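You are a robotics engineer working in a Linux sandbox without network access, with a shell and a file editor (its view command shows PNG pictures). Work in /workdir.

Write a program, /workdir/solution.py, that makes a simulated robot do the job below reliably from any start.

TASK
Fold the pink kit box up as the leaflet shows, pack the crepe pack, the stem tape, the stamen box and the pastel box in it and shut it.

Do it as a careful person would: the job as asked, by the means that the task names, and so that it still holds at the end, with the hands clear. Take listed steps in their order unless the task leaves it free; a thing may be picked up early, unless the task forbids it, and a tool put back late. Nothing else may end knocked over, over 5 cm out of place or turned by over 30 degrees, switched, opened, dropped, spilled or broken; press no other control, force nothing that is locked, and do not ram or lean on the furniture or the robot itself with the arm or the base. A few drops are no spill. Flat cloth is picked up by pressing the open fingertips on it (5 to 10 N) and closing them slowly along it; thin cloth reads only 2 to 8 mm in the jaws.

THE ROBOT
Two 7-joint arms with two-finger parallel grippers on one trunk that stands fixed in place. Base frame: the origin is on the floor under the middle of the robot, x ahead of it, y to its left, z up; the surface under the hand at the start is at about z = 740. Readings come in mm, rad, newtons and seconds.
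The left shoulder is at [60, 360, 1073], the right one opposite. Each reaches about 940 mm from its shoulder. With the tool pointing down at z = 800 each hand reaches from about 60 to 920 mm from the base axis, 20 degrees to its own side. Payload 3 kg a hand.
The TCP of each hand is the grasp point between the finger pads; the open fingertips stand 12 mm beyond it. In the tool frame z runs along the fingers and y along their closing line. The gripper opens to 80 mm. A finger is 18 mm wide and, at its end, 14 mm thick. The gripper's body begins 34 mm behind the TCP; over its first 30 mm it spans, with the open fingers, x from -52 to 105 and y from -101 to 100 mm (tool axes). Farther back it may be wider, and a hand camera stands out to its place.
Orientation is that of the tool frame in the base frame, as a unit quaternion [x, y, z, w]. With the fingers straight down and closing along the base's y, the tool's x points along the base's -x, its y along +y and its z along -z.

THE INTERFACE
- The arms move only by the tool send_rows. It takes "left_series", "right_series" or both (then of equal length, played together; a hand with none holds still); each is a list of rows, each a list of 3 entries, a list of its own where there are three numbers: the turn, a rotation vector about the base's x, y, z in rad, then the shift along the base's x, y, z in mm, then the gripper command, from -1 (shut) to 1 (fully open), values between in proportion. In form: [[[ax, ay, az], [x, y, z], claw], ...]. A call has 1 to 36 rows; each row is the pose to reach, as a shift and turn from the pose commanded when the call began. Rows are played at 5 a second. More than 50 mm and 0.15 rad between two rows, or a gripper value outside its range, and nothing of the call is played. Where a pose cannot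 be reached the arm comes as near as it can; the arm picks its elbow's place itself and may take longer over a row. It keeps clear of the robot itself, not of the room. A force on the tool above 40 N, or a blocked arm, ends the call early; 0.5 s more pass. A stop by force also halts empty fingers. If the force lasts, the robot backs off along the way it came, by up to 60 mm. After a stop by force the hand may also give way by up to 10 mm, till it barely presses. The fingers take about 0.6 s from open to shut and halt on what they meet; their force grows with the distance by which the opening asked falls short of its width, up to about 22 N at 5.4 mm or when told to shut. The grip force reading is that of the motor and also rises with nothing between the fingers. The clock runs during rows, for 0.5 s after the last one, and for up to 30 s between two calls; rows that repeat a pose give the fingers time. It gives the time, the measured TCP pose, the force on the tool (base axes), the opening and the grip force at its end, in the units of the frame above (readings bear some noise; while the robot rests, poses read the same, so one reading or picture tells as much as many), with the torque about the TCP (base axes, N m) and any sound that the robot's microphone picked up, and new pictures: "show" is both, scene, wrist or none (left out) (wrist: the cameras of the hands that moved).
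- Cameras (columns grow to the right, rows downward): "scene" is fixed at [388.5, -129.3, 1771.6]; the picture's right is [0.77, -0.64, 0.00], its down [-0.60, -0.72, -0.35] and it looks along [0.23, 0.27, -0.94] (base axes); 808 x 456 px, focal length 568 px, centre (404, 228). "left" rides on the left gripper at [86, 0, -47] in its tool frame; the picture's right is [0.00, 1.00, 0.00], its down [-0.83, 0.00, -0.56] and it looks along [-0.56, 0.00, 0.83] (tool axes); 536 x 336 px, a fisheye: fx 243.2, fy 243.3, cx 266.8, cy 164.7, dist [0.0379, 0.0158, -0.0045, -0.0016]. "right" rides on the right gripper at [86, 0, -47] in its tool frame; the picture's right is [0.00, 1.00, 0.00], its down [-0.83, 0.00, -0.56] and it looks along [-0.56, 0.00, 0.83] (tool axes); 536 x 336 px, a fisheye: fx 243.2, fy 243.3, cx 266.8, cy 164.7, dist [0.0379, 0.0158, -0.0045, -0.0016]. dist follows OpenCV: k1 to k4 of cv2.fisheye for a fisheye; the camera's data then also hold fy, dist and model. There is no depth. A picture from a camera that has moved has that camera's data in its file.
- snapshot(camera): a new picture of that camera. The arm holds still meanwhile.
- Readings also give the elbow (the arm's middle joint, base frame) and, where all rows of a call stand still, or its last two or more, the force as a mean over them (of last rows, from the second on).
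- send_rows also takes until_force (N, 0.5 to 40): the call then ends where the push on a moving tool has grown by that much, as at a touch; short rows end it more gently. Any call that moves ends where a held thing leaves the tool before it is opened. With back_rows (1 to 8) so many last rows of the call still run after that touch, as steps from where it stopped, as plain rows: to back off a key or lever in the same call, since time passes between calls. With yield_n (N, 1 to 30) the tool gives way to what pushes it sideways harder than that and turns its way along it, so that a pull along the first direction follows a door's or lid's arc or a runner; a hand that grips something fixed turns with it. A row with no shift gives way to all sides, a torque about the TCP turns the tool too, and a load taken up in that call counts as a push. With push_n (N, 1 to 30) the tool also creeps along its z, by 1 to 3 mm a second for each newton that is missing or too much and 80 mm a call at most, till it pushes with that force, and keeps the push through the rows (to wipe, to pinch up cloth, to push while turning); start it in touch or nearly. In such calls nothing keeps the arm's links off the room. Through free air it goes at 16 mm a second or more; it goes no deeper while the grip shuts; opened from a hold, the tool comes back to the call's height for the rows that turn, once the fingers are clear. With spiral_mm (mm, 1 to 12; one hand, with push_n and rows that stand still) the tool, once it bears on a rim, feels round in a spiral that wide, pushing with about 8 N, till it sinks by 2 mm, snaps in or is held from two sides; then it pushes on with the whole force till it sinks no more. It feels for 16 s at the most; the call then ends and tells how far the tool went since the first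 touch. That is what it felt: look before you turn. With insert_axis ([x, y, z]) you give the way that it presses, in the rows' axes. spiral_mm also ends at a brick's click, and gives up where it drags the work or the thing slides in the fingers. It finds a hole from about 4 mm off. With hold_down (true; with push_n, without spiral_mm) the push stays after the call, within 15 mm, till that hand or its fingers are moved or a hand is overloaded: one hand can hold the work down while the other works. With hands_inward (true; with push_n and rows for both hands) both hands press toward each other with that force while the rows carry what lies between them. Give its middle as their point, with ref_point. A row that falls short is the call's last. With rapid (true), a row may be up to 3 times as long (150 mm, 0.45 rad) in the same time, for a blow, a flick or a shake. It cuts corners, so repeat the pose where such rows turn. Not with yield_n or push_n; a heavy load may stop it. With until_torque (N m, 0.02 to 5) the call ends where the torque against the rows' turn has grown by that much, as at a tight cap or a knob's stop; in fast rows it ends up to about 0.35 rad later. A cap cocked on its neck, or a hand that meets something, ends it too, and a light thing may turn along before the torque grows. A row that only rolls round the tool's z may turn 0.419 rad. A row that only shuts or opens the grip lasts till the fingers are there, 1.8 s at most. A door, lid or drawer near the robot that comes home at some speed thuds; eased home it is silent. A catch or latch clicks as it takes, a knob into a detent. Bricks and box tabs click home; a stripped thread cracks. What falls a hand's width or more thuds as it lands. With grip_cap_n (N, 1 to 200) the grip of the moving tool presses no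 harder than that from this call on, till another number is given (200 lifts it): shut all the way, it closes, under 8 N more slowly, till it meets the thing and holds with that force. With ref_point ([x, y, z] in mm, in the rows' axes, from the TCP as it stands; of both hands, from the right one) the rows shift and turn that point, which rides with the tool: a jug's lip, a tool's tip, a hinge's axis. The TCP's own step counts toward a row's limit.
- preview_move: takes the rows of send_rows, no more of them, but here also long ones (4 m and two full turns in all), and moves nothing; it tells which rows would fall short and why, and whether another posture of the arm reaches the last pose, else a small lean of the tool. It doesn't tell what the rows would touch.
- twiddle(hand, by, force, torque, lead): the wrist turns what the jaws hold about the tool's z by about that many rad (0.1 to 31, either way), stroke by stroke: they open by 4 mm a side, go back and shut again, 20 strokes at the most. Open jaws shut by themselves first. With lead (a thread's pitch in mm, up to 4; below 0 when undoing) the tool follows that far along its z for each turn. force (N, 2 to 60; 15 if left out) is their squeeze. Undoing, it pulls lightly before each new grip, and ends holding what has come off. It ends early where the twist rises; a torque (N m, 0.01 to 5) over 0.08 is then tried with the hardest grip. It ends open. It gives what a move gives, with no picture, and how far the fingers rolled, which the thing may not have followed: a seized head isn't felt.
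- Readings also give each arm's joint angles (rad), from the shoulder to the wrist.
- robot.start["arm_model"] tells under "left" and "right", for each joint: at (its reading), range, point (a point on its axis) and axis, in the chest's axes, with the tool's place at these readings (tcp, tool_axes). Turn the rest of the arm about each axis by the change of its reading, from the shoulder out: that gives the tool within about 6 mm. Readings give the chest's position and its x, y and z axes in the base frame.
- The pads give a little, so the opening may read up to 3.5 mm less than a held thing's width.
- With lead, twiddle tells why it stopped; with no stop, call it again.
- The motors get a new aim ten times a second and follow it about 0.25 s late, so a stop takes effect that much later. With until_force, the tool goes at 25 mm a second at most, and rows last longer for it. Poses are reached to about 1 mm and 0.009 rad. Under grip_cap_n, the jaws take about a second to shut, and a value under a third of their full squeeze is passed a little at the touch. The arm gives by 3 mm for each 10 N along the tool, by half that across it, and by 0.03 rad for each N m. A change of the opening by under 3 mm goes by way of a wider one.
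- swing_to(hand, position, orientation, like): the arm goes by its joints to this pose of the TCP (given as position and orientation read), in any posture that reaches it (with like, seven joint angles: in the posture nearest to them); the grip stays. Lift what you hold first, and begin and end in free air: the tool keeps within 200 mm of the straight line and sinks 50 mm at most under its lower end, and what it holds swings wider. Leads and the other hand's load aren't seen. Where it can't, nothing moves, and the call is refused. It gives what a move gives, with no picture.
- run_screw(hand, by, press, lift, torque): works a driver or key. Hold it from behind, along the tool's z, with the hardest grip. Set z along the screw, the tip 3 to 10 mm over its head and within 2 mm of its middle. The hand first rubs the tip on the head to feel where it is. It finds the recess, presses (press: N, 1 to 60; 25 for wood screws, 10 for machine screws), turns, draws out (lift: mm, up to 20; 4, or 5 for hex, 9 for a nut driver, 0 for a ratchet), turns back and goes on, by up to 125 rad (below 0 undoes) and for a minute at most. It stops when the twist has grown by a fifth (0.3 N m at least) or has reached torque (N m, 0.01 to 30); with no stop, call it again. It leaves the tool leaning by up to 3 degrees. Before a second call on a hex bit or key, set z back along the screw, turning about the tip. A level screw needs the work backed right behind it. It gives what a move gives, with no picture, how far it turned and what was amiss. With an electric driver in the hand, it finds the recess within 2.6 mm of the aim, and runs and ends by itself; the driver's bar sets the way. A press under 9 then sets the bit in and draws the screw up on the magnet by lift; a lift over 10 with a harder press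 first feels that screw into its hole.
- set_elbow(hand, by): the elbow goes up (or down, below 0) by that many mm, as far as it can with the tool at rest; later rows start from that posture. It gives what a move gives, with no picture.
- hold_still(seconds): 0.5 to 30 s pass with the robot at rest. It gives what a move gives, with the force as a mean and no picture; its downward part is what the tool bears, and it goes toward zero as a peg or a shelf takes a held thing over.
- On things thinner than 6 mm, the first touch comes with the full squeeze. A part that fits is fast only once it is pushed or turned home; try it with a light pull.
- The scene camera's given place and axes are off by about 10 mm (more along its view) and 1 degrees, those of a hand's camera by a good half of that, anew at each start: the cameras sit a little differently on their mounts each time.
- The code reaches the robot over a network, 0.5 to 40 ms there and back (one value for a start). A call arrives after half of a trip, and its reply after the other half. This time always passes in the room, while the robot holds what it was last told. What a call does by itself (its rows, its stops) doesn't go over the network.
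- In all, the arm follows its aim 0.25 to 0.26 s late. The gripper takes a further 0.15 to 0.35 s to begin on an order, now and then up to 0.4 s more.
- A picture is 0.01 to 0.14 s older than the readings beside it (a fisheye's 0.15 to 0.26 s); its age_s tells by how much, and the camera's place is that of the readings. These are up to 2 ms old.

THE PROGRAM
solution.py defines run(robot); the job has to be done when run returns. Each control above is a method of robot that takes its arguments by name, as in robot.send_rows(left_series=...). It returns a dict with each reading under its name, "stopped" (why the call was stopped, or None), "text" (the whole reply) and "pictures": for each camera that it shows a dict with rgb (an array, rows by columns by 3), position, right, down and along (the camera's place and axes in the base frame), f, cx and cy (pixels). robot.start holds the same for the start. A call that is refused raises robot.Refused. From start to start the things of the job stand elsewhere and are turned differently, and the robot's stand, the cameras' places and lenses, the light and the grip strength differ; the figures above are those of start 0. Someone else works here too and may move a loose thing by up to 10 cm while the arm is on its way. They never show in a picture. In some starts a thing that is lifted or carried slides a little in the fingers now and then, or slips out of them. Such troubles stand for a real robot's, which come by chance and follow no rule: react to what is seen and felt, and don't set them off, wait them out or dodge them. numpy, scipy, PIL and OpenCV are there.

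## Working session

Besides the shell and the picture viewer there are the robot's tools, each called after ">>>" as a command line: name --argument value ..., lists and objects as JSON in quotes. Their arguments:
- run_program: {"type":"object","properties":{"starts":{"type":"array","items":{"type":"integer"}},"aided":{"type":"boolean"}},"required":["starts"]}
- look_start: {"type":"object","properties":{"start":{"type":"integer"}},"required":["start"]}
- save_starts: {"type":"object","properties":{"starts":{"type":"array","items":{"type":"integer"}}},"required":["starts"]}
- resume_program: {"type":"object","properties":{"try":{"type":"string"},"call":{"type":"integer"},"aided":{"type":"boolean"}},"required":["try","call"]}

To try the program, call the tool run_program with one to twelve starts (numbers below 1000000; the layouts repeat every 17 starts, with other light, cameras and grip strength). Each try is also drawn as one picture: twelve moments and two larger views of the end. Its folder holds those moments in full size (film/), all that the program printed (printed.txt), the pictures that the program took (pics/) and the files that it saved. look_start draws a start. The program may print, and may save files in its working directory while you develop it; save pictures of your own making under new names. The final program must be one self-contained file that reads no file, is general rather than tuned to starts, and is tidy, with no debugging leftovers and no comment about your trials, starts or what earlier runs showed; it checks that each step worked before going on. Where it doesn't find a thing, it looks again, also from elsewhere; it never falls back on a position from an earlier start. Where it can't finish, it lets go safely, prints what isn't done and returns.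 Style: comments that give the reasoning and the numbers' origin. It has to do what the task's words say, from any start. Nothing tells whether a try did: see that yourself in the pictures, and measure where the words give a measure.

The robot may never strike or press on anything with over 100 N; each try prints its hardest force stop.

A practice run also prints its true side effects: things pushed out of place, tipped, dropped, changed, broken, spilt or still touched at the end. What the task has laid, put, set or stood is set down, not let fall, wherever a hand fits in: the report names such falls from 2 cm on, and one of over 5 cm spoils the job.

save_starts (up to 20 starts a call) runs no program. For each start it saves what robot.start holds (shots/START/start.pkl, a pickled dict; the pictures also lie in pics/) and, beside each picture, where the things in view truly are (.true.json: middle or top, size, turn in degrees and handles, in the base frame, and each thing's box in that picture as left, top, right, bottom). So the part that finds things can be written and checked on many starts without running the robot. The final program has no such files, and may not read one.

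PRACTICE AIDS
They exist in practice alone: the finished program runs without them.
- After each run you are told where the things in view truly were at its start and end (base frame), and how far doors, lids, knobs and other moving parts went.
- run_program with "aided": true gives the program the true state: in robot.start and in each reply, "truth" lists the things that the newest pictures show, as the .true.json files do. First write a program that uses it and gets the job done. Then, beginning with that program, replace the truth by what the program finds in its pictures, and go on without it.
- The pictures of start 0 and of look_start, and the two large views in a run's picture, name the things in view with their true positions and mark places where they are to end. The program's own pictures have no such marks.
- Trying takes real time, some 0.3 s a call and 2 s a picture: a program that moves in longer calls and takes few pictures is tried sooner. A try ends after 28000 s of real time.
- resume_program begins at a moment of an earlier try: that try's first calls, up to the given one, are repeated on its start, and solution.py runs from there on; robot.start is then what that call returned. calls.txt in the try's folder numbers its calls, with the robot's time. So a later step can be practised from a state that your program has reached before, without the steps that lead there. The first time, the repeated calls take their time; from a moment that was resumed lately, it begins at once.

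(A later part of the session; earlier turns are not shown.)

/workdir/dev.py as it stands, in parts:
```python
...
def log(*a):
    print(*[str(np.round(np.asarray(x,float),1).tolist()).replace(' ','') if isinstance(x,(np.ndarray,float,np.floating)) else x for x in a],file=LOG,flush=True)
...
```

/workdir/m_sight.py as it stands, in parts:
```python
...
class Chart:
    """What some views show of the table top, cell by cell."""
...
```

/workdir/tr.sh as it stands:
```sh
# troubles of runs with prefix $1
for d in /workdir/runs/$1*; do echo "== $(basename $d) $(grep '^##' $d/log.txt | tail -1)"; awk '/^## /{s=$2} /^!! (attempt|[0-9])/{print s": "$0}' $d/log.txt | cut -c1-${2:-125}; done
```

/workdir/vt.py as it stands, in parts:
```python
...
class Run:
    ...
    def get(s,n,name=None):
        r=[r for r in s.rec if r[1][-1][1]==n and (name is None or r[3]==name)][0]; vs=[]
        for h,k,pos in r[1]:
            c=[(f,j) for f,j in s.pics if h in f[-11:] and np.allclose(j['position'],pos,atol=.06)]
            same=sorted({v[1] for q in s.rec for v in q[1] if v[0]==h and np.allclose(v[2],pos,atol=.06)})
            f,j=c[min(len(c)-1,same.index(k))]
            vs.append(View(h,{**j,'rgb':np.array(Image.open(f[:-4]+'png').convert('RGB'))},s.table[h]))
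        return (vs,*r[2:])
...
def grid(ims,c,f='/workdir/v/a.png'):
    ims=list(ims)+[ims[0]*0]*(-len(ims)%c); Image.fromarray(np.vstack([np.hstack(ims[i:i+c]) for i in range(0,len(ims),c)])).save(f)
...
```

>>> run_program --starts '[0,1,6,10]' --aided true

```text
start 0: the program ran to its end; ended at 625 s after 294 calls; force stops 2, the hardest at 40 N; side effects: none; picture: runs/041_start0/film.png
truly, at the start (base frame, mm): pink kit box middle [522.0, 206.0, 741.0], turned 34.0 degrees; crepe pack middle [540.0, -92.0, 748.0], turned -94.0 degrees; pink kit box inside top [521.0, 208.0, 743.0], turned 34.0 degrees; stem tape middle [672.0, -89.0, 748.0], turned 32.0 degrees; stamen box middle [692.0, -177.0, 748.0], turned 21.0 degrees; pastel box middle [855.0, -106.0, 748.0], turned -90.0 degrees; pink kit box back wall middle [461.0, 295.0, 741.0], turned to -0.0 degrees (shut 90.0, open 0.0); pink kit box right side middle [619.0, 272.0, 741.0], turned to 0.0 degrees (shut 90.0, open 0.0); pink kit box front wall middle [582.0, 118.0, 741.0], turned to -0.0 degrees (shut 90.0, open 0.0); pink kit box right back ear middle [559.0, 360.0, 741.0], turned to 0.0 degrees (shut 90.0, open 0.0); pink kit box left side middle [424.0, 141.0, 741.0], turned to 0.0 degrees (shut 90.0, open 0.0); pink kit box wall top middle [598.0, 94.0, 741.0], turned to -0.0 degrees (shut 90.0, open 0.0); pink kit box right front ear middle [679.0, 183.0, 741.0], turned to -0.0 degrees (shut 90.0, open 0.0); pink kit box left back ear middle [365.0, 229.0, 741.0], turned to 0.0 degrees (shut 90.0, open 0.0); pink kit box inner wall middle [614.0, 70.0, 741.0], turned to -0.0 degrees (shut 90.0, open 0.0); pink kit box left front ear middle [485.0, 52.0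, 741.0], turned to -0.0 degrees (shut 90.0, open 0.0)
truly, at the end (base frame, mm): pink kit box middle [512.0, 273.0, 742.0], turned 102.0 degrees; crepe pack middle [540.0, -92.0, 748.0], turned -94.0 degrees; pink kit box inside top [511.0, 273.0, 743.0], turned 102.0 degrees; stem tape middle [672.0, -89.0, 748.0], turned 32.0 degrees; stamen box middle [692.0, -177.0, 748.0], turned 21.0 degrees; pastel box middle [855.0, -106.0, 748.0], turned -90.0 degrees; pink kit box right side middle [493.0, 365.0, 767.0], turned to 85.3 degrees (shut 90.0, open 0.0); pink kit box right back ear middle [420.0, 320.0, 769.0], turned to 86.4 degrees (shut 90.0, open 0.0); pink kit box right front ear middle [576.0, 353.0, 769.0], turned to 87.4 degrees (shut 90.0, open 0.0); pink kit box right lid wing middle [282.0, 333.0, 742.0], turned to 0.2 degrees (shut 90.0, open 0.0); pink kit box inner wall middle [622.0, 297.0, 797.0], turned to 75.5 degrees (shut 90.0, open 0.0); pink kit box wall top middle [634.0, 299.0, 774.0], turned to 14.3 degrees (shut 90.0, open 0.0); pink kit box back wall middle [407.0, 251.0, 742.0], turned to -0.1 degrees (shut 90.0, open 0.0); pink kit box front wall middle [612.0, 295.0, 757.0], turned to 36.4 degrees (shut 90.0, open 0.0); pink kit box left lid wing middle [327.0, 124.0, 742.0], turned to 0.2 degrees (shut 90.0, open 0.0); pink kit box left back ear middle [448.0, 192.0, 770.0], turned to 86.0 degrees (shut 90.0, open 0.0)
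truly, parts that move: pink kit box back wall turns from 90 (shut) to 0 (open) degrees: -0 at the start, -1.4 to 4.3 on the way, -0.1 at the end; pink kit box right side turns from 90 (shut) to 0 (open) degrees: 0 at the start, -0.1 to 145.1 on the way, 85.3 at the end; pink kit box front wall turns from 90 (shut) to 0 (open) degrees: -0 at the start, -0 to 77.8 on the way, 36.4 at the end; pink kit box right back ear turns from 90 (shut) to 0 (open) degrees: 0 at the start, -24.8 to 146.8 on the way, 86.4 at the end; pink kit box left side turns from 90 (shut) to 0 (open) degrees: 0 at the start, -0.1 to 141.4 on the way, 84.1 at the end; pink kit box wall top turns from 90 (shut) to 0 (open) degrees: -0 at the start, -11.7 to 151.3 on the way, 14.3 at the end; pink kit box right front ear turns from 90 (shut) to 0 (open) degrees: -0 at the start, -24.8 to 148 on the way, 87.4 at the end; pink kit box left back ear turns from 90 (shut) to 0 (open) degrees: 0 at the start, -14 to 146 on the way, 86 at the end
FAILED 9 a pose is out of the arm's reach

start 1: the program ran to its end; ended at 756 s after 392 calls; force stops 2, the hardest at 40 N; side effects: none; picture: runs/041_start1/film.png
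truly, at the start (base frame, mm): pink kit box middle [512.0, 208.0, 741.0], turned 108.0 degrees; crepe pack middle [611.0, 34.0, 748.0], turned 13.0 degrees; pink kit box inside top [510.0, 208.0, 743.0], turned 108.0 degrees; stem tape middle [722.0, -107.0, 748.0], turned 178.0 degrees; stamen box middle [781.0, 42.0, 748.0], turned 78.0 degrees; pastel box middle [565.0, -74.0, 748.0], turned 124.0 degrees; pink kit box right side middle [476.0, 320.0, 741.0], turned to 0.0 degrees (shut 90.0, open 0.0); pink kit box right front ear middle [578.0, 353.0, 741.0], turned to -0.0 degrees (shut 90.0, open 0.0); pink kit box right back ear middle [374.0, 286.0, 741.0], turned to 0.0 degrees (shut 90.0, open 0.0); pink kit box front wall middle [614.0, 241.0, 741.0], turned to -0.0 degrees (shut 90.0, open 0.0); pink kit box back wall middle [410.0, 175.0, 741.0], turned to -0.0 degrees (shut 90.0, open 0.0); pink kit box wall top middle [642.0, 250.0, 741.0], turned to -0.0 degrees (shut 90.0, open 0.0); pink kit box inner wall middle [669.0, 259.0, 741.0], turned to -0.0 degrees (shut 90.0, open 0.0); pink kit box left side middle [548.0, 97.0, 741.0], turned to -0.0 degrees (shut 90.0, open 0.0); pink kit box left back ear middle [447.0, 64.0, 741.0], turned to 0.0 degrees (shut 90.0, open 0.0); pink kit box right lid wing middle [277.0, 244.0, 741.0], turned to 0.0 degrees (shut 90.0, open 0.0)
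truly, at the end (base frame, mm): pink kit box middle [641.0, 200.0, 742.0], turned 95.0 degrees; crepe pack middle [386.0, -110.0, 748.0], turned 90.0 degrees; pink kit box inside top [639.0, 200.0, 743.0], turned 95.0 degrees; stem tape middle [722.0, -107.0, 748.0], turned 178.0 degrees; stamen box middle [781.0, 42.0, 748.0], turned 78.0 degrees; pastel box middle [565.0, -74.0, 748.0], turned 124.0 degrees; pink kit box right lid wing middle [420.0, 288.0, 742.0], turned to 0.1 degrees (shut 90.0, open 0.0); pink kit box left lid wing middle [439.0, 76.0, 742.0], turned to 0.2 degrees (shut 90.0, open 0.0); pink kit box right back ear middle [556.0, 256.0, 767.0], turned to 86.6 degrees (shut 90.0, open 0.0); pink kit box right side middle [633.0, 292.0, 767.0], turned to 89.4 degrees (shut 90.0, open 0.0); pink kit box left back ear middle [567.0, 130.0, 768.0], turned to 86.7 degrees (shut 90.0, open 0.0); pink kit box left side middle [649.0, 109.0, 767.0], turned to 88.7 degrees (shut 90.0, open 0.0)
truly, parts that move: pink kit box right side turns from 90 (shut) to 0 (open) degrees: 0 at the start, -0.1 to 143.7 on the way, 89.4 at the end; pink kit box right front ear turns from 90 (shut) to 0 (open) degrees: -0 at the start, -21.1 to 147.4 on the way, 89.6 at the end; pink kit box right back ear turns from 90 (shut) to 0 (open) degrees: 0 at the start, -21.1 to 147.2 on the way, 86.6 at the end; pink kit box front wall turns from 90 (shut) to 0 (open) degrees: -0 at the start, -0 to 90.5 on the way, 89.6 at the end; pink kit box back wall turns from 90 (shut) to 0 (open) degrees: -0 at the start, -8.8 to 5.1 on the way, -0 at the end; pink kit box wall top turns from 90 (shut) to 0 (open) degrees: -0 at the start, -0 to 148.1 on the way, 77.9 at the end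; pink kit box inner wall turns from 90 (shut) to 0 (open) degrees: -0 at the start, -0 to 111.9 on the way, 101.1 at the end; pink kit box left side turns from 90 (shut) to 0 (open) degrees: -0 at the start, -0.1 to 144.4 on the way, 88.7 at the end
FAILED 11 stopped in row 8 (left hand): the force on the tool passed its limit at 40 N (the readings are from after the stop); the commanded pose is now the measured one

start 6: the program ran to its end; ended at 1329 s after 635 calls; force stops 4, the hardest at 40 N; side effects: none; picture: runs/041_start6/film.png
truly, at the start (base frame, mm): pink kit box middle [660.0, 286.0, 741.0], turned 8.0 degrees; crepe pack middle [773.0, 14.0, 748.0], turned -178.0 degrees; pink kit box inside top [660.0, 287.0, 743.0], turned 8.0 degrees; stem tape middle [570.0, -10.0, 748.0], turned 61.0 degrees; stamen box middle [502.0, 103.0, 748.0], turned -13.0 degrees; pastel box middle [677.0, -151.0, 748.0], turned 74.0 degrees; pink kit box left side middle [544.0, 269.0, 741.0], turned to 0.0 degrees (shut 90.0, open 0.0); pink kit box left back ear middle [529.0, 375.0, 741.0], turned to 0.0 degrees (shut 90.0, open 0.0); pink kit box left front ear middle [559.0, 163.0, 741.0], turned to -0.0 degrees (shut 90.0, open 0.0); pink kit box left lid wing middle [524.0, 481.0, 741.0], turned to 0.0 degrees (shut 90.0, open 0.0); pink kit box back wall middle [645.0, 392.0, 741.0], turned to -0.0 degrees (shut 90.0, open 0.0); pink kit box inner wall middle [683.0, 123.0, 741.0], turned to -0.0 degrees (shut 90.0, open 0.0); pink kit box wall top middle [679.0, 151.0, 741.0], turned to -0.0 degrees (shut 90.0, open 0.0); pink kit box lid middle [630.0, 493.0, 741.0], turned to 0.0 degrees (shut 90.0, open 0.0); pink kit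 box front wall middle [675.0, 180.0, 741.0], turned to -0.0 degrees (shut 90.0, open 0.0); pink kit box right front ear middle [791.0, 196.0, 741.0], turned to -0.0 degrees (shut 90.0, open 0.0)
truly, at the end (base frame, mm): pink kit box inside top [473.0, 165.0, 743.0], turned 11.0 degrees; pink kit box wall top middle [489.0, 86.0, 792.0], turned to 95.0 degrees (shut 90.0, open 0.0); pink kit box front wall middle [490.0, 83.0, 767.0], turned to 89.5 degrees (shut 90.0, open 0.0); pink kit box inner wall middle [488.0, 90.0, 767.0], turned to 84.1 degrees (shut 90.0, open 0.0); pink kit box back wall middle [457.0, 243.0, 767.0], turned to 90.4 degrees (shut 90.0, open 0.0); pink kit box left side middle [384.0, 145.0, 767.0], turned to 89.8 degrees (shut 90.0, open 0.0); pink kit box lid middle [473.0, 168.0, 789.0], turned to 92.1 degrees (shut 90.0, open 0.0)
truly, parts that move: pink kit box left side turns from 90 (shut) to 0 (open) degrees: 0 at the start, -0.1 to 145.4 on the way, 89.8 at the end; pink kit box left back ear turns from 90 (shut) to 0 (open) degrees: 0 at the start, -25.7 to 145.8 on the way, 89.9 at the end; pink kit box left front ear turns from 90 (shut) to 0 (open) degrees: -0 at the start, -25.7 to 147.2 on the way, 89.6 at the end; pink kit box left lid wing turns from 90 (shut) to 0 (open) degrees: 0 at the start, 0 to 155.1 on the way, 92.6 at the end; pink kit box back wall turns from 90 (shut) to 0 (open) degrees: -0 at the start, -0.4 to 90.5 on the way, 90.4 at the end; pink kit box inner wall turns from 90 (shut) to 0 (open) degrees: -0 at the start, -0 to 103.7 on the way, 84.1 at the end; pink kit box wall top turns from 90 (shut) to 0 (open) degrees: -0 at the start, -0 to 149.4 on the way, 95 at the end; pink kit box lid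 turns from 90 (shut) to 0 (open) degrees: 0 at the start, -0.4 to 92.1 on the way, 92.1 at the end

start 10: the program ran to its end; ended at 1065 s after 523 calls; force stops 3, the hardest at 41 N; side effects: none; picture: runs/041_start10/film.png
truly, at the start (base frame, mm): pink kit box middle [544.0, 242.0, 741.0], turned 15.0 degrees; crepe pack middle [454.0, -173.0, 748.0], turned 82.0 degrees; pink kit box inside top [543.0, 244.0, 743.0], turned 15.0 degrees; stem tape middle [639.0, -7.0, 748.0], turned 92.0 degrees; stamen box middle [697.0, -186.0, 748.0], turned -143.0 degrees; pastel box middle [818.0, -116.0, 748.0], turned 144.0 degrees; pink kit box left back ear middle [403.0, 316.0, 741.0], turned to 0.0 degrees (shut 90.0, open 0.0); pink kit box left side middle [430.0, 212.0, 741.0], turned to 0.0 degrees (shut 90.0, open 0.0); pink kit box back wall middle [516.0, 346.0, 741.0], turned to -0.0 degrees (shut 90.0, open 0.0); pink kit box left lid wing middle [386.0, 420.0, 741.0], turned to 0.0 degrees (shut 90.0, open 0.0); pink kit box left front ear middle [458.0, 108.0, 741.0], turned to -0.0 degrees (shut 90.0, open 0.0); pink kit box lid middle [490.0, 444.0, 741.0], turned to 0.0 degrees (shut 90.0, open 0.0); pink kit box front wall middle [571.0, 138.0, 741.0], turned to -0.0 degrees (shut 90.0, open 0.0); pink kit box right back ear middle [630.0, 375.0, 741.0], turned to 0.0 degrees (shut 90.0, open 0.0); pink kit box right side middle [657.0, 272.0, 741.0], turned to 0.0 degrees (shut 90.0, open 0.0); pink kit box wall top middle [578.0, 110.0, 741.0], turned to -0.0 degrees (shut 90.0, open 0.0)
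truly, at the end (base frame, mm): pink kit box middle [470.0, 168.0, 741.0], turned 10.0 degrees; crepe pack middle [477.0, 213.0, 751.0], turned 11.0 degrees; pink kit box inside top [470.0, 170.0, 743.0], turned 10.0 degrees; stem tape middle [639.0, -7.0, 748.0], turned 92.0 degrees; stamen box middle [697.0, -186.0, 748.0], turned -143.0 degrees; pastel box middle [818.0, -116.0, 748.0], turned 144.0 degrees; pink kit box lid flap middle [418.0, 453.0, 762.0], turned to 80.3 degrees (shut 90.0, open 0.0); pink kit box right lid wing middle [528.0, 395.0, 758.0], turned to 56.6 degrees (shut 90.0, open 0.0); pink kit box lid middle [433.0, 374.0, 742.0], turned to -0.1 degrees (shut 90.0, open 0.0); pink kit box left lid wing middle [348.0, 362.0, 761.0], turned to 95.1 degrees (shut 90.0, open 0.0); pink kit box wall top middle [485.0, 91.0, 793.0], turned to 80.3 degrees (shut 90.0, open 0.0); pink kit box front wall middle [485.0, 88.0, 767.0], turned to 89.5 degrees (shut 90.0, open 0.0); pink kit box inner wall middle [484.0, 95.0, 769.0], turned to 98.8 degrees (shut 90.0, open 0.0); pink kit box back wall middle [451.0, 274.0, 742.0], turned to 0.0 degrees (shut 90.0, open 0.0); pink kit box right back ear middle [518.0, 258.0, 767.0], turned to 86.3 degrees (shut 90.0, open 0.0); pink kit box left back ear middle [393.0, 235.0, 768.0], turned to 86.5 degrees (shut 90.0, open 0.0)
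truly, parts that move: pink kit box left back ear turns from 90 (shut) to 0 (open) degrees: 0 at the start, -24.5 to 146.1 on the way, 86.5 at the end; pink kit box left side turns from 90 (shut) to 0 (open) degrees: 0 at the start, -0.1 to 145 on the way, 88.7 at the end; pink kit box back wall turns from 90 (shut) to 0 (open) degrees: -0 at the start, -1.5 to 5.1 on the way, 0 at the end; pink kit box left lid wing turns from 90 (shut) to 0 (open) degrees: 0 at the start, 0 to 158.9 on the way, 95.1 at the end; pink kit box left front ear turns from 90 (shut) to 0 (open) degrees: -0 at the start, -24.6 to 147.9 on the way, 89.6 at the end; pink kit box lid turns from 90 (shut) to 0 (open) degrees: 0 at the start, -0.5 to 0.3 on the way, -0.1 at the end; pink kit box front wall turns from 90 (shut) to 0 (open) degrees: -0 at the start, -0.1 to 90.5 on the way, 89.5 at the end; pink kit box right back ear turns from 90 (shut) to 0 (open) degrees: 0 at the start, -21.5 to 146.8 on the way, 86.3 at the end
FAILED 16 the fingers meet something beside the pastel box
```

```bash
cd /workdir; sh tr.sh 041
```

```text
== 041_start0 ## FAILED 9 a pose is out of the arm's reach
1: !! 44 stroke:732 L [60.7,130.7,5.5] F [-0.1,0.6,1.1] g40.0 R [-52.9,-75.4,5.6] F [0.4,0.3,1.8] g39.8 519 219 742 34 0 | st
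1: !! attempt: 44 stopped in row 5 (right hand): the force on the tool passed its limit 
1: !! 53 stroke:732 L [76.8,147.5,5.7] F [0.9,0.2,2.1] g40.0 R [-11.3,-72.1,5.6] F [-0.0,0.9,2.0] g39.6 528 255 741 53 0 | st
1: !! attempt: 53 stopped in row 13 (right hand): the force on the tool passed its limit
9: !! 291 let_go:617 L [-0.8,-69.6,18.9] F [0.1,-0.7,0.0] g34.8 R [1.6,116.4,5.7] F [0.1,0.5,1.4] g79.9 506 240 741 98 0 | fw
== 041_start1 ## FAILED 11 stopped in row 8 (left hand): the force on the tool passed its limit at 40 N (the readings are from after the stop); the commanded pose is now the measured one
11: !! attempt: 316 the holding hand finds nothing to press on
11: !! attempt: 331 the holding hand finds nothing to press on
11: !! attempt: 346 the holding hand finds nothing to press on
11: !! attempt: 361 the holding hand finds nothing to press on
11: !! 372 feel_table:786 L [155.2,227.2,0.2] F [-0.3,1.5,-0.3] g36.6 641 200 742 95 0 | stopped in row 9 (left hand): the fo
11: !! attempt: 372 stopped in row 9 (left hand): the force on the tool passed its limit a
11: !! 383 feel_table:786 L [155.8,225.4,0.3] F [0.0,0.2,-0.4] g36.5 641 200 742 95 0 | stopped in row 8 (left hand): the for
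11: !! attempt: 383 stopped in row 8 (left hand): the force on the tool passed its limit a
== 041_start10 ## FAILED 16 the fingers meet something beside the pastel box
1: !! 62 stroke:732 L [73.6,130.0,5.7] F [0.0,0.0,0.2] g40.1 R [-10.0,-92.6,5.4] F [1.1,1.2,2.2] g39.9 527 263 741 59 0 | sto
1: !! attempt: 62 stopped in row 15 (right hand): the force on the tool passed its limit
1: !! 71 stroke:732 L [118.1,83.0,5.5] F [1.3,0.3,0.4] g39.8 R [-72.3,-56.1,5.6] F [-0.5,-1.0,2.8] g40.1 538 283 741 75 0 | s
1: !! attempt: 71 stopped in row 10 (right hand): the force on the tool passed its limit
9: !! 281 attempt:885 L [0.4,-65.7,28.4] F [-0.4,1.4,4.5] g46.3 520 244 741 95 0 | iw=110 lfe=105 wt=8 stopped in row 4 (left
9: !! attempt: 281 stopped in row 4 (left hand): the force on the tool passed its limit a
16: !! attempt: 434 the fingers meet something beside the pastel box
16: !! attempt: 449 the fingers meet something beside the pastel box
16: !! attempt: 464 the fingers meet something beside the pastel box
16: !! attempt: 479 the fingers meet something beside the pastel box
16: !! attempt: 494 the fingers meet something beside the pastel box
16: !! attempt: 509 the fingers meet something beside the pastel box
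== 041_start6 ## DONE 632 t=1323
1: !! 89 stroke:732 L [-7.0,132.4,5.4] F [-1.9,0.7,7.0] g40.0 R [-24.2,-106.3,5.5] F [-0.1,0.0,0.0] g40.0 558 258 742 9 0 | s
1: !! attempt: 89 stopped in row 4 (left hand): the force on the tool passed its limit a
1: !! 116 stroke:732 L [82.1,117.2,5.5] F [0.2,0.7,1.7] g40.1 R [-49.0,-78.0,5.6] F [-0.9,0.2,1.4] g40.1 514 246 741 42 0 | s
1: !! attempt: 116 stopped in row 7 (right hand): the force on the tool passed its limit 
1: !! 125 stroke:732 L [98.6,97.1,5.6] F [-0.5,0.6,1.6] g40.0 R [-71.8,-67.7,5.6] F [-0.9,-0.1,1.5] g39.9 520 256 741 51 0 | 
1: !! attempt: 125 stopped in row 6 (right hand): the force on the tool passed its limit 
3: !! attempt: 223 the left side does not come up
9: !! 364 attempt:885 L [-0.5,-67.3,35.5] F [3.2,10.3,39.9] g50.8 509 249 742 96 0 | fw=63 iw=79 lfe=94 ls=91 rfe=89 wt=42 st
9: !! attempt: 364 stopped in row 6 (left hand): the force on the tool passed its limit a
9: !! attempt: 373 the box has moved
```

```bash
cd /workdir; cat > st.sh <<'E'
# st.sh run step [pattern] : log lines of a step
awk -v k=$2 '/^## [0-9]/{s=$2} s==k' /workdir/runs/$1/log.txt | grep -E "${3:-.}" | sed -E 's/\.[0-9]([],])/\1/g; s/^ +//; s/attempt:/a/; s/stopped in row/STOP/' | cut -c1-${4:-120}
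E
for r in 0 10 6; do echo == $r; sh st.sh 041_start$r 8 'pry:81|attempt'; sh st.sh 041_start$r 9 'pry:81[2-9]|attempt|!!|V' | head -22; done
```

```text
== 0
234 pry:811 L [1,-197,6] F [1,-5,-0] g36.8 523 244 742 96 0 | fw=2 wt=1 
235 pry:812 L [-0,-198,7] F [1,-7,0] g35.8 523 244 742 96 0 | fw=3 iw=2 wt=2 
236 pry:813 L [0,-180,36] F [-0,-7,3] g36.3 523 244 741 96 0 | fw=2 iw=15 wt=30 
237 pry:817 L [-0,-204,35] F [0,0,0] g36.3 523 244 741 96 0 | iw=3 wt=11 fw=0 
238 a831 L [-0,-103,17] F [1,-2,2] g36.2 523 243 741 96 0 | iw=12 lfe=96 rfe=96 wt=150 
240 a833 L [-0,-203,46] F [0,0,-0] g36.4 523 243 741 96 0 | iw=4 lbe=86 lfe=87 rfe=88 wt=91 
V hover 249 [523,243,96] d [0,0,0] mis0.003
261 pry:812 L [-0,-142,7] F [-0,-9,-0] g49.8 523 243 744 96 2 | fw=3 wt=101 
262 pry:813 L [-1,-108,42] F [-1,-3,1] g50.1 522 243 741 96 0 | fw=69 lfe=88 wt=89 bw=0 
263 pry:817 L [-1,-150,43] F [-0,-0,0] g49.8 522 243 741 96 0 | fw=33 lfe=87 
265 a879 L [-0,-51,61] F [0,-5,0] g79.9 522 243 747 96 4 | bw=4 fw=77 iw=3 lfe=95 wt=85 
267 a882 L [-1,-59,55] F [-0,-6,0] g62.0 522 243 747 96 4 | fw=76 iw=4 lfe=92 ls=85 wt=87 
268 a882 L [-1,-66,54] F [-0,-9,0] g55.8 522 243 748 96 4 | fw=64 iw=7 lfe=88 ls=89 wt=98 
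269 a882 L [-1,-68,51] F [-0,-7,0] g55.3 522 243 747 96 4 | fw=62 ls=90 wt=100 
270 a883 L [-0,-62,25] F [-0,0,-0] g41.8 514 242 741 97 0 | fw=78 iw=14 ls=87 wt=84 bw=0 STOP 19 (left hand): the held t
271 a885 L [0,-65,21] F [-0,1,5] g38.8 514 242 741 97 0 | fw=73 iw=22 ls=89 wt=86 
272 a885 L [-0,-67,18] F [-0,5,12] g37.2 514 242 742 97 0 | fw=71 iw=31 lfe=89 ls=90 rfe=89 wt=82 
273 a886 L [-0,-70,17] F [0,5,13] g36.3 517 243 742 97 0 | iw=36 wt=78 
274 a890 L [0,-66,16] F [-0,-4,8] g33.7 512 242 741 97 0 | fw=74 iw=59 wt=60 
275 a890 L [0,-66,15] F [-0,1,5] g34.3 512 242 742 97 0 | bw=-1 fw=66 iw=52 lfe=88 l=1 rfe=88 wt=66 
276 a890 L [0,-66,14] F [1,-1,5] g27.5 510 242 741 98 0 | fw=75 iw=108 lfe=92 rfe=92 wt=14 bw=0 l=0 
277 a890 L [-0,-68,15] F [0,3,4] g29.2 512 241 742 97 0 | bw=-1 fw=66 iw=99 lfe=88 l=1 rfe=88 wt=22 
278 a890 L [-0,-68,16] F [1,-2,8] g27.0 511 241 741 98 0 | fw=72 iw=114 lfe=99 ls=92 rfe=99 wt=6 bw=0 l=0 
279 a890 L [-0,-68,16] F [-0,1,5] g28.2 510 241 742 97 0 | fw=64 iw=106 lfe=89 ls=91 rbe=86 rfe=89 wt=14 
280 a890 L [-0,-70,19] F [1,-5,17] g26.7 508 241 741 98 0 | fw=68 iw=123 lfe=102 ls=92 rfe=101 wt=-4 
281 a890 L [-0,-69,16] F [0,0,7] g27.6 509 241 742 97 0 | bw=-1 fw=62 iw=112 lfe=89 rfe=89 wt=8 
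282 a890 L [-0,-71,20] F [1,-6,15] g26.4 508 241 741 98 0 | fw=66 iw=125 lfe=100 rfe=99 wt=-7 bw=0 
283 a890 L [-0,-70,17] F [2,1,8] g27.4 508 241 742 98 0 | fw=60 iw=116 lfe=89 rfe=89 wt=4 
== 10
243 pry:811 L [1,-197,5] F [0,-4,0] g35.6 521 243 743 95 1 | fw=1 
244 pry:812 L [-0,-197,6] F [0,-7,-0] g35.4 521 243 743 95 1 | fw=2 
245 pry:813 L [-0,-181,35] F [0,-8,3] g36.0 521 243 741 95 0 | fw=4 iw=15 wt=26 
246 pry:817 L [-0,-204,35] F [0,-0,0] g35.6 521 243 741 95 0 | iw=2 wt=9 fw=0 
247 a831 L [-0,-102,18] F [-0,0,3] g35.6 521 243 741 95 0 | iw=12 lfe=95 rfe=95 wt=148 
249 a833 L [1,-202,46] F [-1,-0,0] g35.6 521 243 741 95 0 | fw=1 iw=4 lfe=88 rfe=88 wt=90 
V hover 258 [521,243,95] d [0,0,0] mis0.003 wt=94/90 iw=-1/4
270 pry:812 L [-0,-142,4] F [-0,-6,0] g50.2 520 243 744 95 1 | bw=1 fw=4 wt=102 
271 pry:813 L [-0,-108,42] F [-0,-3,0] g50.2 519 244 742 95 1 | fw=68 wt=90 bw=0 
272 pry:817 L [0,-149,45] F [0,0,-0] g50.0 519 244 741 95 0 | fw=32 
274 a879 L [0,-51,63] F [0,-5,1] g79.9 519 244 748 95 4 | bw=4 fw=76 rfe=89 wt=87 
276 a882 L [0,-58,56] F [-0,-4,0] g61.8 519 244 747 95 4 | fw=77 lbe=86 wt=86 
277 a882 L [0,-67,56] F [-1,-11,0] g54.1 519 244 749 95 5 | bw=5 fw=62 iw=6 ls=90 rfe=88 wt=101 
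278 a882 L [-0,-68,53] F [-0,-8,-0] g54.0 519 244 748 95 4 | bw=4 fw=61 iw=8 
279 a883 L [0,-62,29] F [1,-3,9] g47.5 519 244 741 95 0 | fw=82 iw=104 lfe=111 ls=92 rfe=89 wt=11 bw=0 
280 a885 L [0,-65,29] F [4,5,26] g46.7 519 244 741 95 0 | fw=80 iw=109 lfe=106 rfe=88 wt=9 
!! 281 a885 L [0,-65,28] F [-0,1,4] g46.3 520 244 741 95 0 | iw=110 lfe=105 wt=8 STOP 4 (left hand): the force on the to
!! ['STOP 4 (left hand): the force on the tool passed its limit at 41 N (the readings are from after the stop); the comm
!! a 281 STOP 4 (left hand): the force on the tool passed its limit a
V look 287 [547,215,105] d [1,1,0] mis0.002 lbe=83/87 fw=33/80 wt=93/7 iw=3/65
V hover 290 [551,215,105] d [5,1,0] mis0.009 lbe=83/87 lfe=96/87 fw=34/42 wt=91/31 iw=9/65
295 a879 L [-1,-50,60] F [0,-3,0] g80.0 546 214 744 105 1 | bw=1 fw=84 lfe=88 rfe=89 
297 a882 L [-0,-58,54] F [0,-2,0] g60.3 546 214 743 105 1 | fw=86 lfe=89 
298 a882 L [-0,-62,51] F [0,-3,0] g50.7 546 214 743 105 1 | 
299 a882 L [-0,-66,50] F [-1,-3,0] g42.1 546 214 743 105 1 | wt=34 
300 a883 L [-1,-61,25] F [-1,-1,3] g42.5 546 215 741 105 0 | fw=88 iw=92 lfe=90 ls=84 wt=42 bw=0 
301 a885 L [-0,-64,17] F [-0,-3,1] g36.6 546 215 741 105 0 | iw=85 lfe=89 ls=87 wt=61 
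302 a885 L [-0,-67,13] F [-0,0,0] g29.6 546 215 741 105 0 | iw=86 ls=88 wt=70 
== 6
327 pry:811 L [1,-196,4] F [2,-8,0] g35.8 521 250 742 96 0 | fw=3 iw=1 wt=1 
328 pry:812 L [-0,-197,4] F [1,-6,-0] g35.2 521 249 742 96 0 | 
329 pry:813 L [0,-180,34] F [2,-8,3] g35.9 521 249 741 96 0 | fw=2 iw=15 wt=28 
330 pry:817 L [0,-205,35] F [-0,-0,1] g35.3 521 249 741 96 0 | iw=2 wt=10 fw=0 
331 a831 L [1,-103,18] F [0,-2,2] g35.3 521 250 741 97 0 | iw=12 lfe=94 rfe=94 wt=148 
333 a833 L [0,-201,46] F [-0,-0,0] g35.3 521 250 741 97 0 | iw=4 lfe=87 rfe=88 wt=89 
V hover 342 [521,249,96] d [0,0,-0] mis0.002 iw=-0/4
354 pry:812 L [-0,-142,4] F [0,-9,0] g49.9 520 250 743 96 1 | bw=1 fw=3 wt=102 
355 pry:813 L [0,-108,43] F [1,-3,0] g50.3 520 250 742 97 0 | fw=68 wt=90 bw=0 
356 pry:817 L [-0,-149,44] F [-0,0,-0] g50.3 520 250 741 97 0 | fw=32 
358 a879 L [-0,-49,62] F [0,-5,1] g80.0 520 250 748 97 5 | bw=5 fw=79 lfe=94 wt=85 
360 a882 L [-0,-58,57] F [0,-8,0] g61.4 520 250 749 97 5 | fw=75 lfe=89 ls=87 wt=89 
361 a882 L [-0,-64,56] F [-0,-11,2] g65.1 508 249 744 97 2 | bw=2 fw=53 lfe=88 ls=88 rfe=89 wt=94 STOP 4 (left hand): th
362 a882 L [0,-66,50] F [-0,-1,0] g56.2 505 249 743 96 1 | lfe=87 ls=87 rfe=88 wt=93 bw=0 
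363 a883 L [-1,-64,36] F [2,0,22] g51.3 509 248 742 96 0 | fw=65 iw=77 lfe=110 ls=92 rfe=103 wt=43 
!! 364 a885 L [-0,-67,35] F [3,10,39] g50.8 509 249 742 96 0 | fw=63 iw=79 lfe=94 ls=91 rfe=89 wt=42 STOP 6 (left hand):
!! ['STOP 6 (left hand): the force on the tool passed its limit at 40 N (the readings are from after the stop); the comm
!! a 364 STOP 6 (left hand): the force on the tool passed its limit a
V look 370 [511,259,96] d [0,-0,0] mis0.004 lfe=88/84 fw=16/55 wt=97/64 iw=4/47
V hover 373 [536,262,97] d [25,2,1] mis0.079 lfe=88/84 fw=16/36 wt=97/64 iw=4/47
!! a 373 the box has moved
V look 379 [514,260,96] d [3,0,0] mis0.002 rbe=82/86 lbe=79/86 rfe=88/84 lfe=88/84 wt=97/64 iw=10/47
V hover 382 [513,260,96] d [2,0,0] mis0.008 rbe=82/86 lbe=79/86 rfe=88/84 lfe=88/84 fw=42/36 wt=95/64 iw=10/47
387 a879 L [-1,-49,62] F [0,-3,0] g79.9 511 261 743 96 1 | bw=1 fw=82 iw=43 lfe=89 ls=86 rfe=89 
389 a882 L [-0,-58,55] F [-0,-2,0] g60.5 511 261 743 96 1 | bw=0 
390 a882 L [-0,-61,53] F [-1,-2,0] g50.7 511 261 743 96 1 | 
391 a882 L [-0,-65,50] F [1,-2,0] g42.3 511 261 743 96 1 | bw=1 
392 a883 L [-0,-61,25] F [-0,0,1] g41.9 511 261 741 96 0 | fw=87 iw=56 ls=88 wt=81 bw=0 
```

```bash
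cd /workdir; sh st.sh 041_start1 11 | head -9; sh st.sh 041_start10 16 | head -5; grep -A1 '^!! 291' runs/041_start0/log.txt | cut -c1-420; for r in 0 1 6 10; do for h in L R; do echo $r $h $(grep "feel_table:786 $h" runs/041_start$r/log.txt | sed -E 's/.*,([-0-9.]+)\] F .*,([-0-9.]+)\] g.*/\1:\2/'); done; done
```

```text
## 11 raise the right wing 307 t=635 cpu=10
V hover 310 [641,200,94] d [0,-0,-0] mis0.006 lfe=86/90 wt=87/78 iw=95/101
311 feel_table:785 L [154,227,8] F [-0,0,0] g36.5 641 201 741 95 0 | 
312 feel_table:786 L [155,226,0] F [2,0,5] g36.5 641 201 741 95 0 | 
313 feel_table:788 L [155,225,5] F [0,0,-0] g36.5 641 201 741 95 0 | 
314 hold:753 R [-52,221,24] F [0,-0,-0] g80.0 641 201 741 95 0 | 
315 hold:754 R [-53,221,9] F [0,-0,0] g80.0 641 201 741 95 0 | 
316 hold:756 R [-52,221,4] F [1,-0,4] g80.0 641 201 742 95 0 | 
!! a 316 the holding hand finds nothing to press on
## 16 pack the pastel box 430 t=926 cpu=13
I 433 pastel box 1 [824,-119,-35] d [6,-3,0] 748.0
434 pick:935 R [288,-343,74] F [0,-0,0] g56.0 470 168 741 10 0 | STOP 2 (right hand): the force on the to
!! a 434 the fingers meet something beside the pastel box
I 445 crepe pack 3 [477,215,12] d [0,2,1] 751.0
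!! 291 let_go:617 L [-0.8,-69.6,18.9] F [0.1,-0.7,0.0] g34.8 R [1.6,116.4,5.7] F [0.1,0.5,1.4] g79.9 506 240 741 98 0 | fw=57 iw=85 lfe=87 ls=85 rfe=88 wt=24 
!! ["left hand out of reach, approached as far as the arm can: row 1 (row 1: the arm can't take that pose from this posture; short by 0"] [-0.4,0.7,0.6,2.1,-0.7,0.7,-0.7] [-1.2,-1.3,2.1,1.6,1.1,0.8,0.4]
0 L 0.3:8.7 0.5:5.6 0.5:7.3
0 R 0.3:5.8
1 L 0.4:5.1 0.2:3.9 0.1:3.1 0.4:5.9 0.5:9.9 0.3:7.0 0.3:6.5 0.2:-0.3 0.3:-0.4
1 R 0.4:6.1
6 L 0.2:8.4 0.2:5.3 0.3:8.1 0.4:11.8 0.3:8.2
6 R 0.3:6.9 0.3:6.2 0.3:7.6
10 L 0.5:8.9 0.4:6.0 0.2:7.0 0.2:10.3 0.3:11.2
10 R 0.2:6.1 0.4:10.9
```

```bash
cd /workdir; sh st.sh 041_start10 16 'pick|box 1' 200; python -c "
from vt import *
R=Run('041_start10')
vs,s0,nm,pl,T=R.get(433); ims=[vs[0].picture['rgb']]; p=vs[0].picture; print(p['position'],p['along'])
vs,s0,nm,pl,T=R.get(430); c=Chart(vs,s0)
ims+=[cv2.resize(np.uint8(np.dstack([c.bare,c.bare,c.top])*255),(536,336))]
grid(ims,2)
"; sed -n '430,436p' runs/041_start10/calls.txt | cut -c1-200
```

```text
I 433 pastel box 1 [824,-119,-35] d [6,-3,0] 748.0
434 pick:935 R [288,-343,74] F [0,-0,0] g56.0 470 168 741 10 0 | STOP 2 (right hand): the force on the to
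I 448 pastel box 1 [821,-116,144] d [3,-0,0] 748.0
449 pick:935 R [287,-345,69] F [-0,-0,0] g56.1 470 168 741 10 0 | STOP 3 (right hand): the force on the to
I 463 pastel box 1 [824,-119,-36] d [6,-3,0] 748.0
464 pick:935 R [290,-343,70] F [0,0,0] g56.0 470 168 741 10 0 | STOP 2 (right hand): the force on the to
I 478 pastel box 1 [820,-116,145] d [2,0,1] 748.0
479 pick:935 R [288,-344,68] F [0,0,0] g56.1 470 168 741 10 0 | STOP 3 (right hand): the force on the to
I 493 pastel box 1 [824,-119,-35] d [6,-3,0] 748.0
494 pick:935 R [288,-345,68] F [-0,0,0] g56.0 470 168 741 10 0 | STOP 3 (right hand): the force on the to
I 508 pastel box 1 [821,-116,144] d [3,-0,0] 748.0
509 pick:935 R [287,-344,67] F [1,0,-0] g56.1 470 168 741 10 0 | STOP 3 (right hand): the force on the to
[867.7, -148.9, 904.5] [-0.1996, 0.1473, -0.9687]
430 926.1 s snapshot
431 929.6 s send_rows
432 930.7 s hold_still
433 930.7 s snapshot
434 932.0 s send_rows
435 932.9 s send_rows
436 933.7 s send_rows
```

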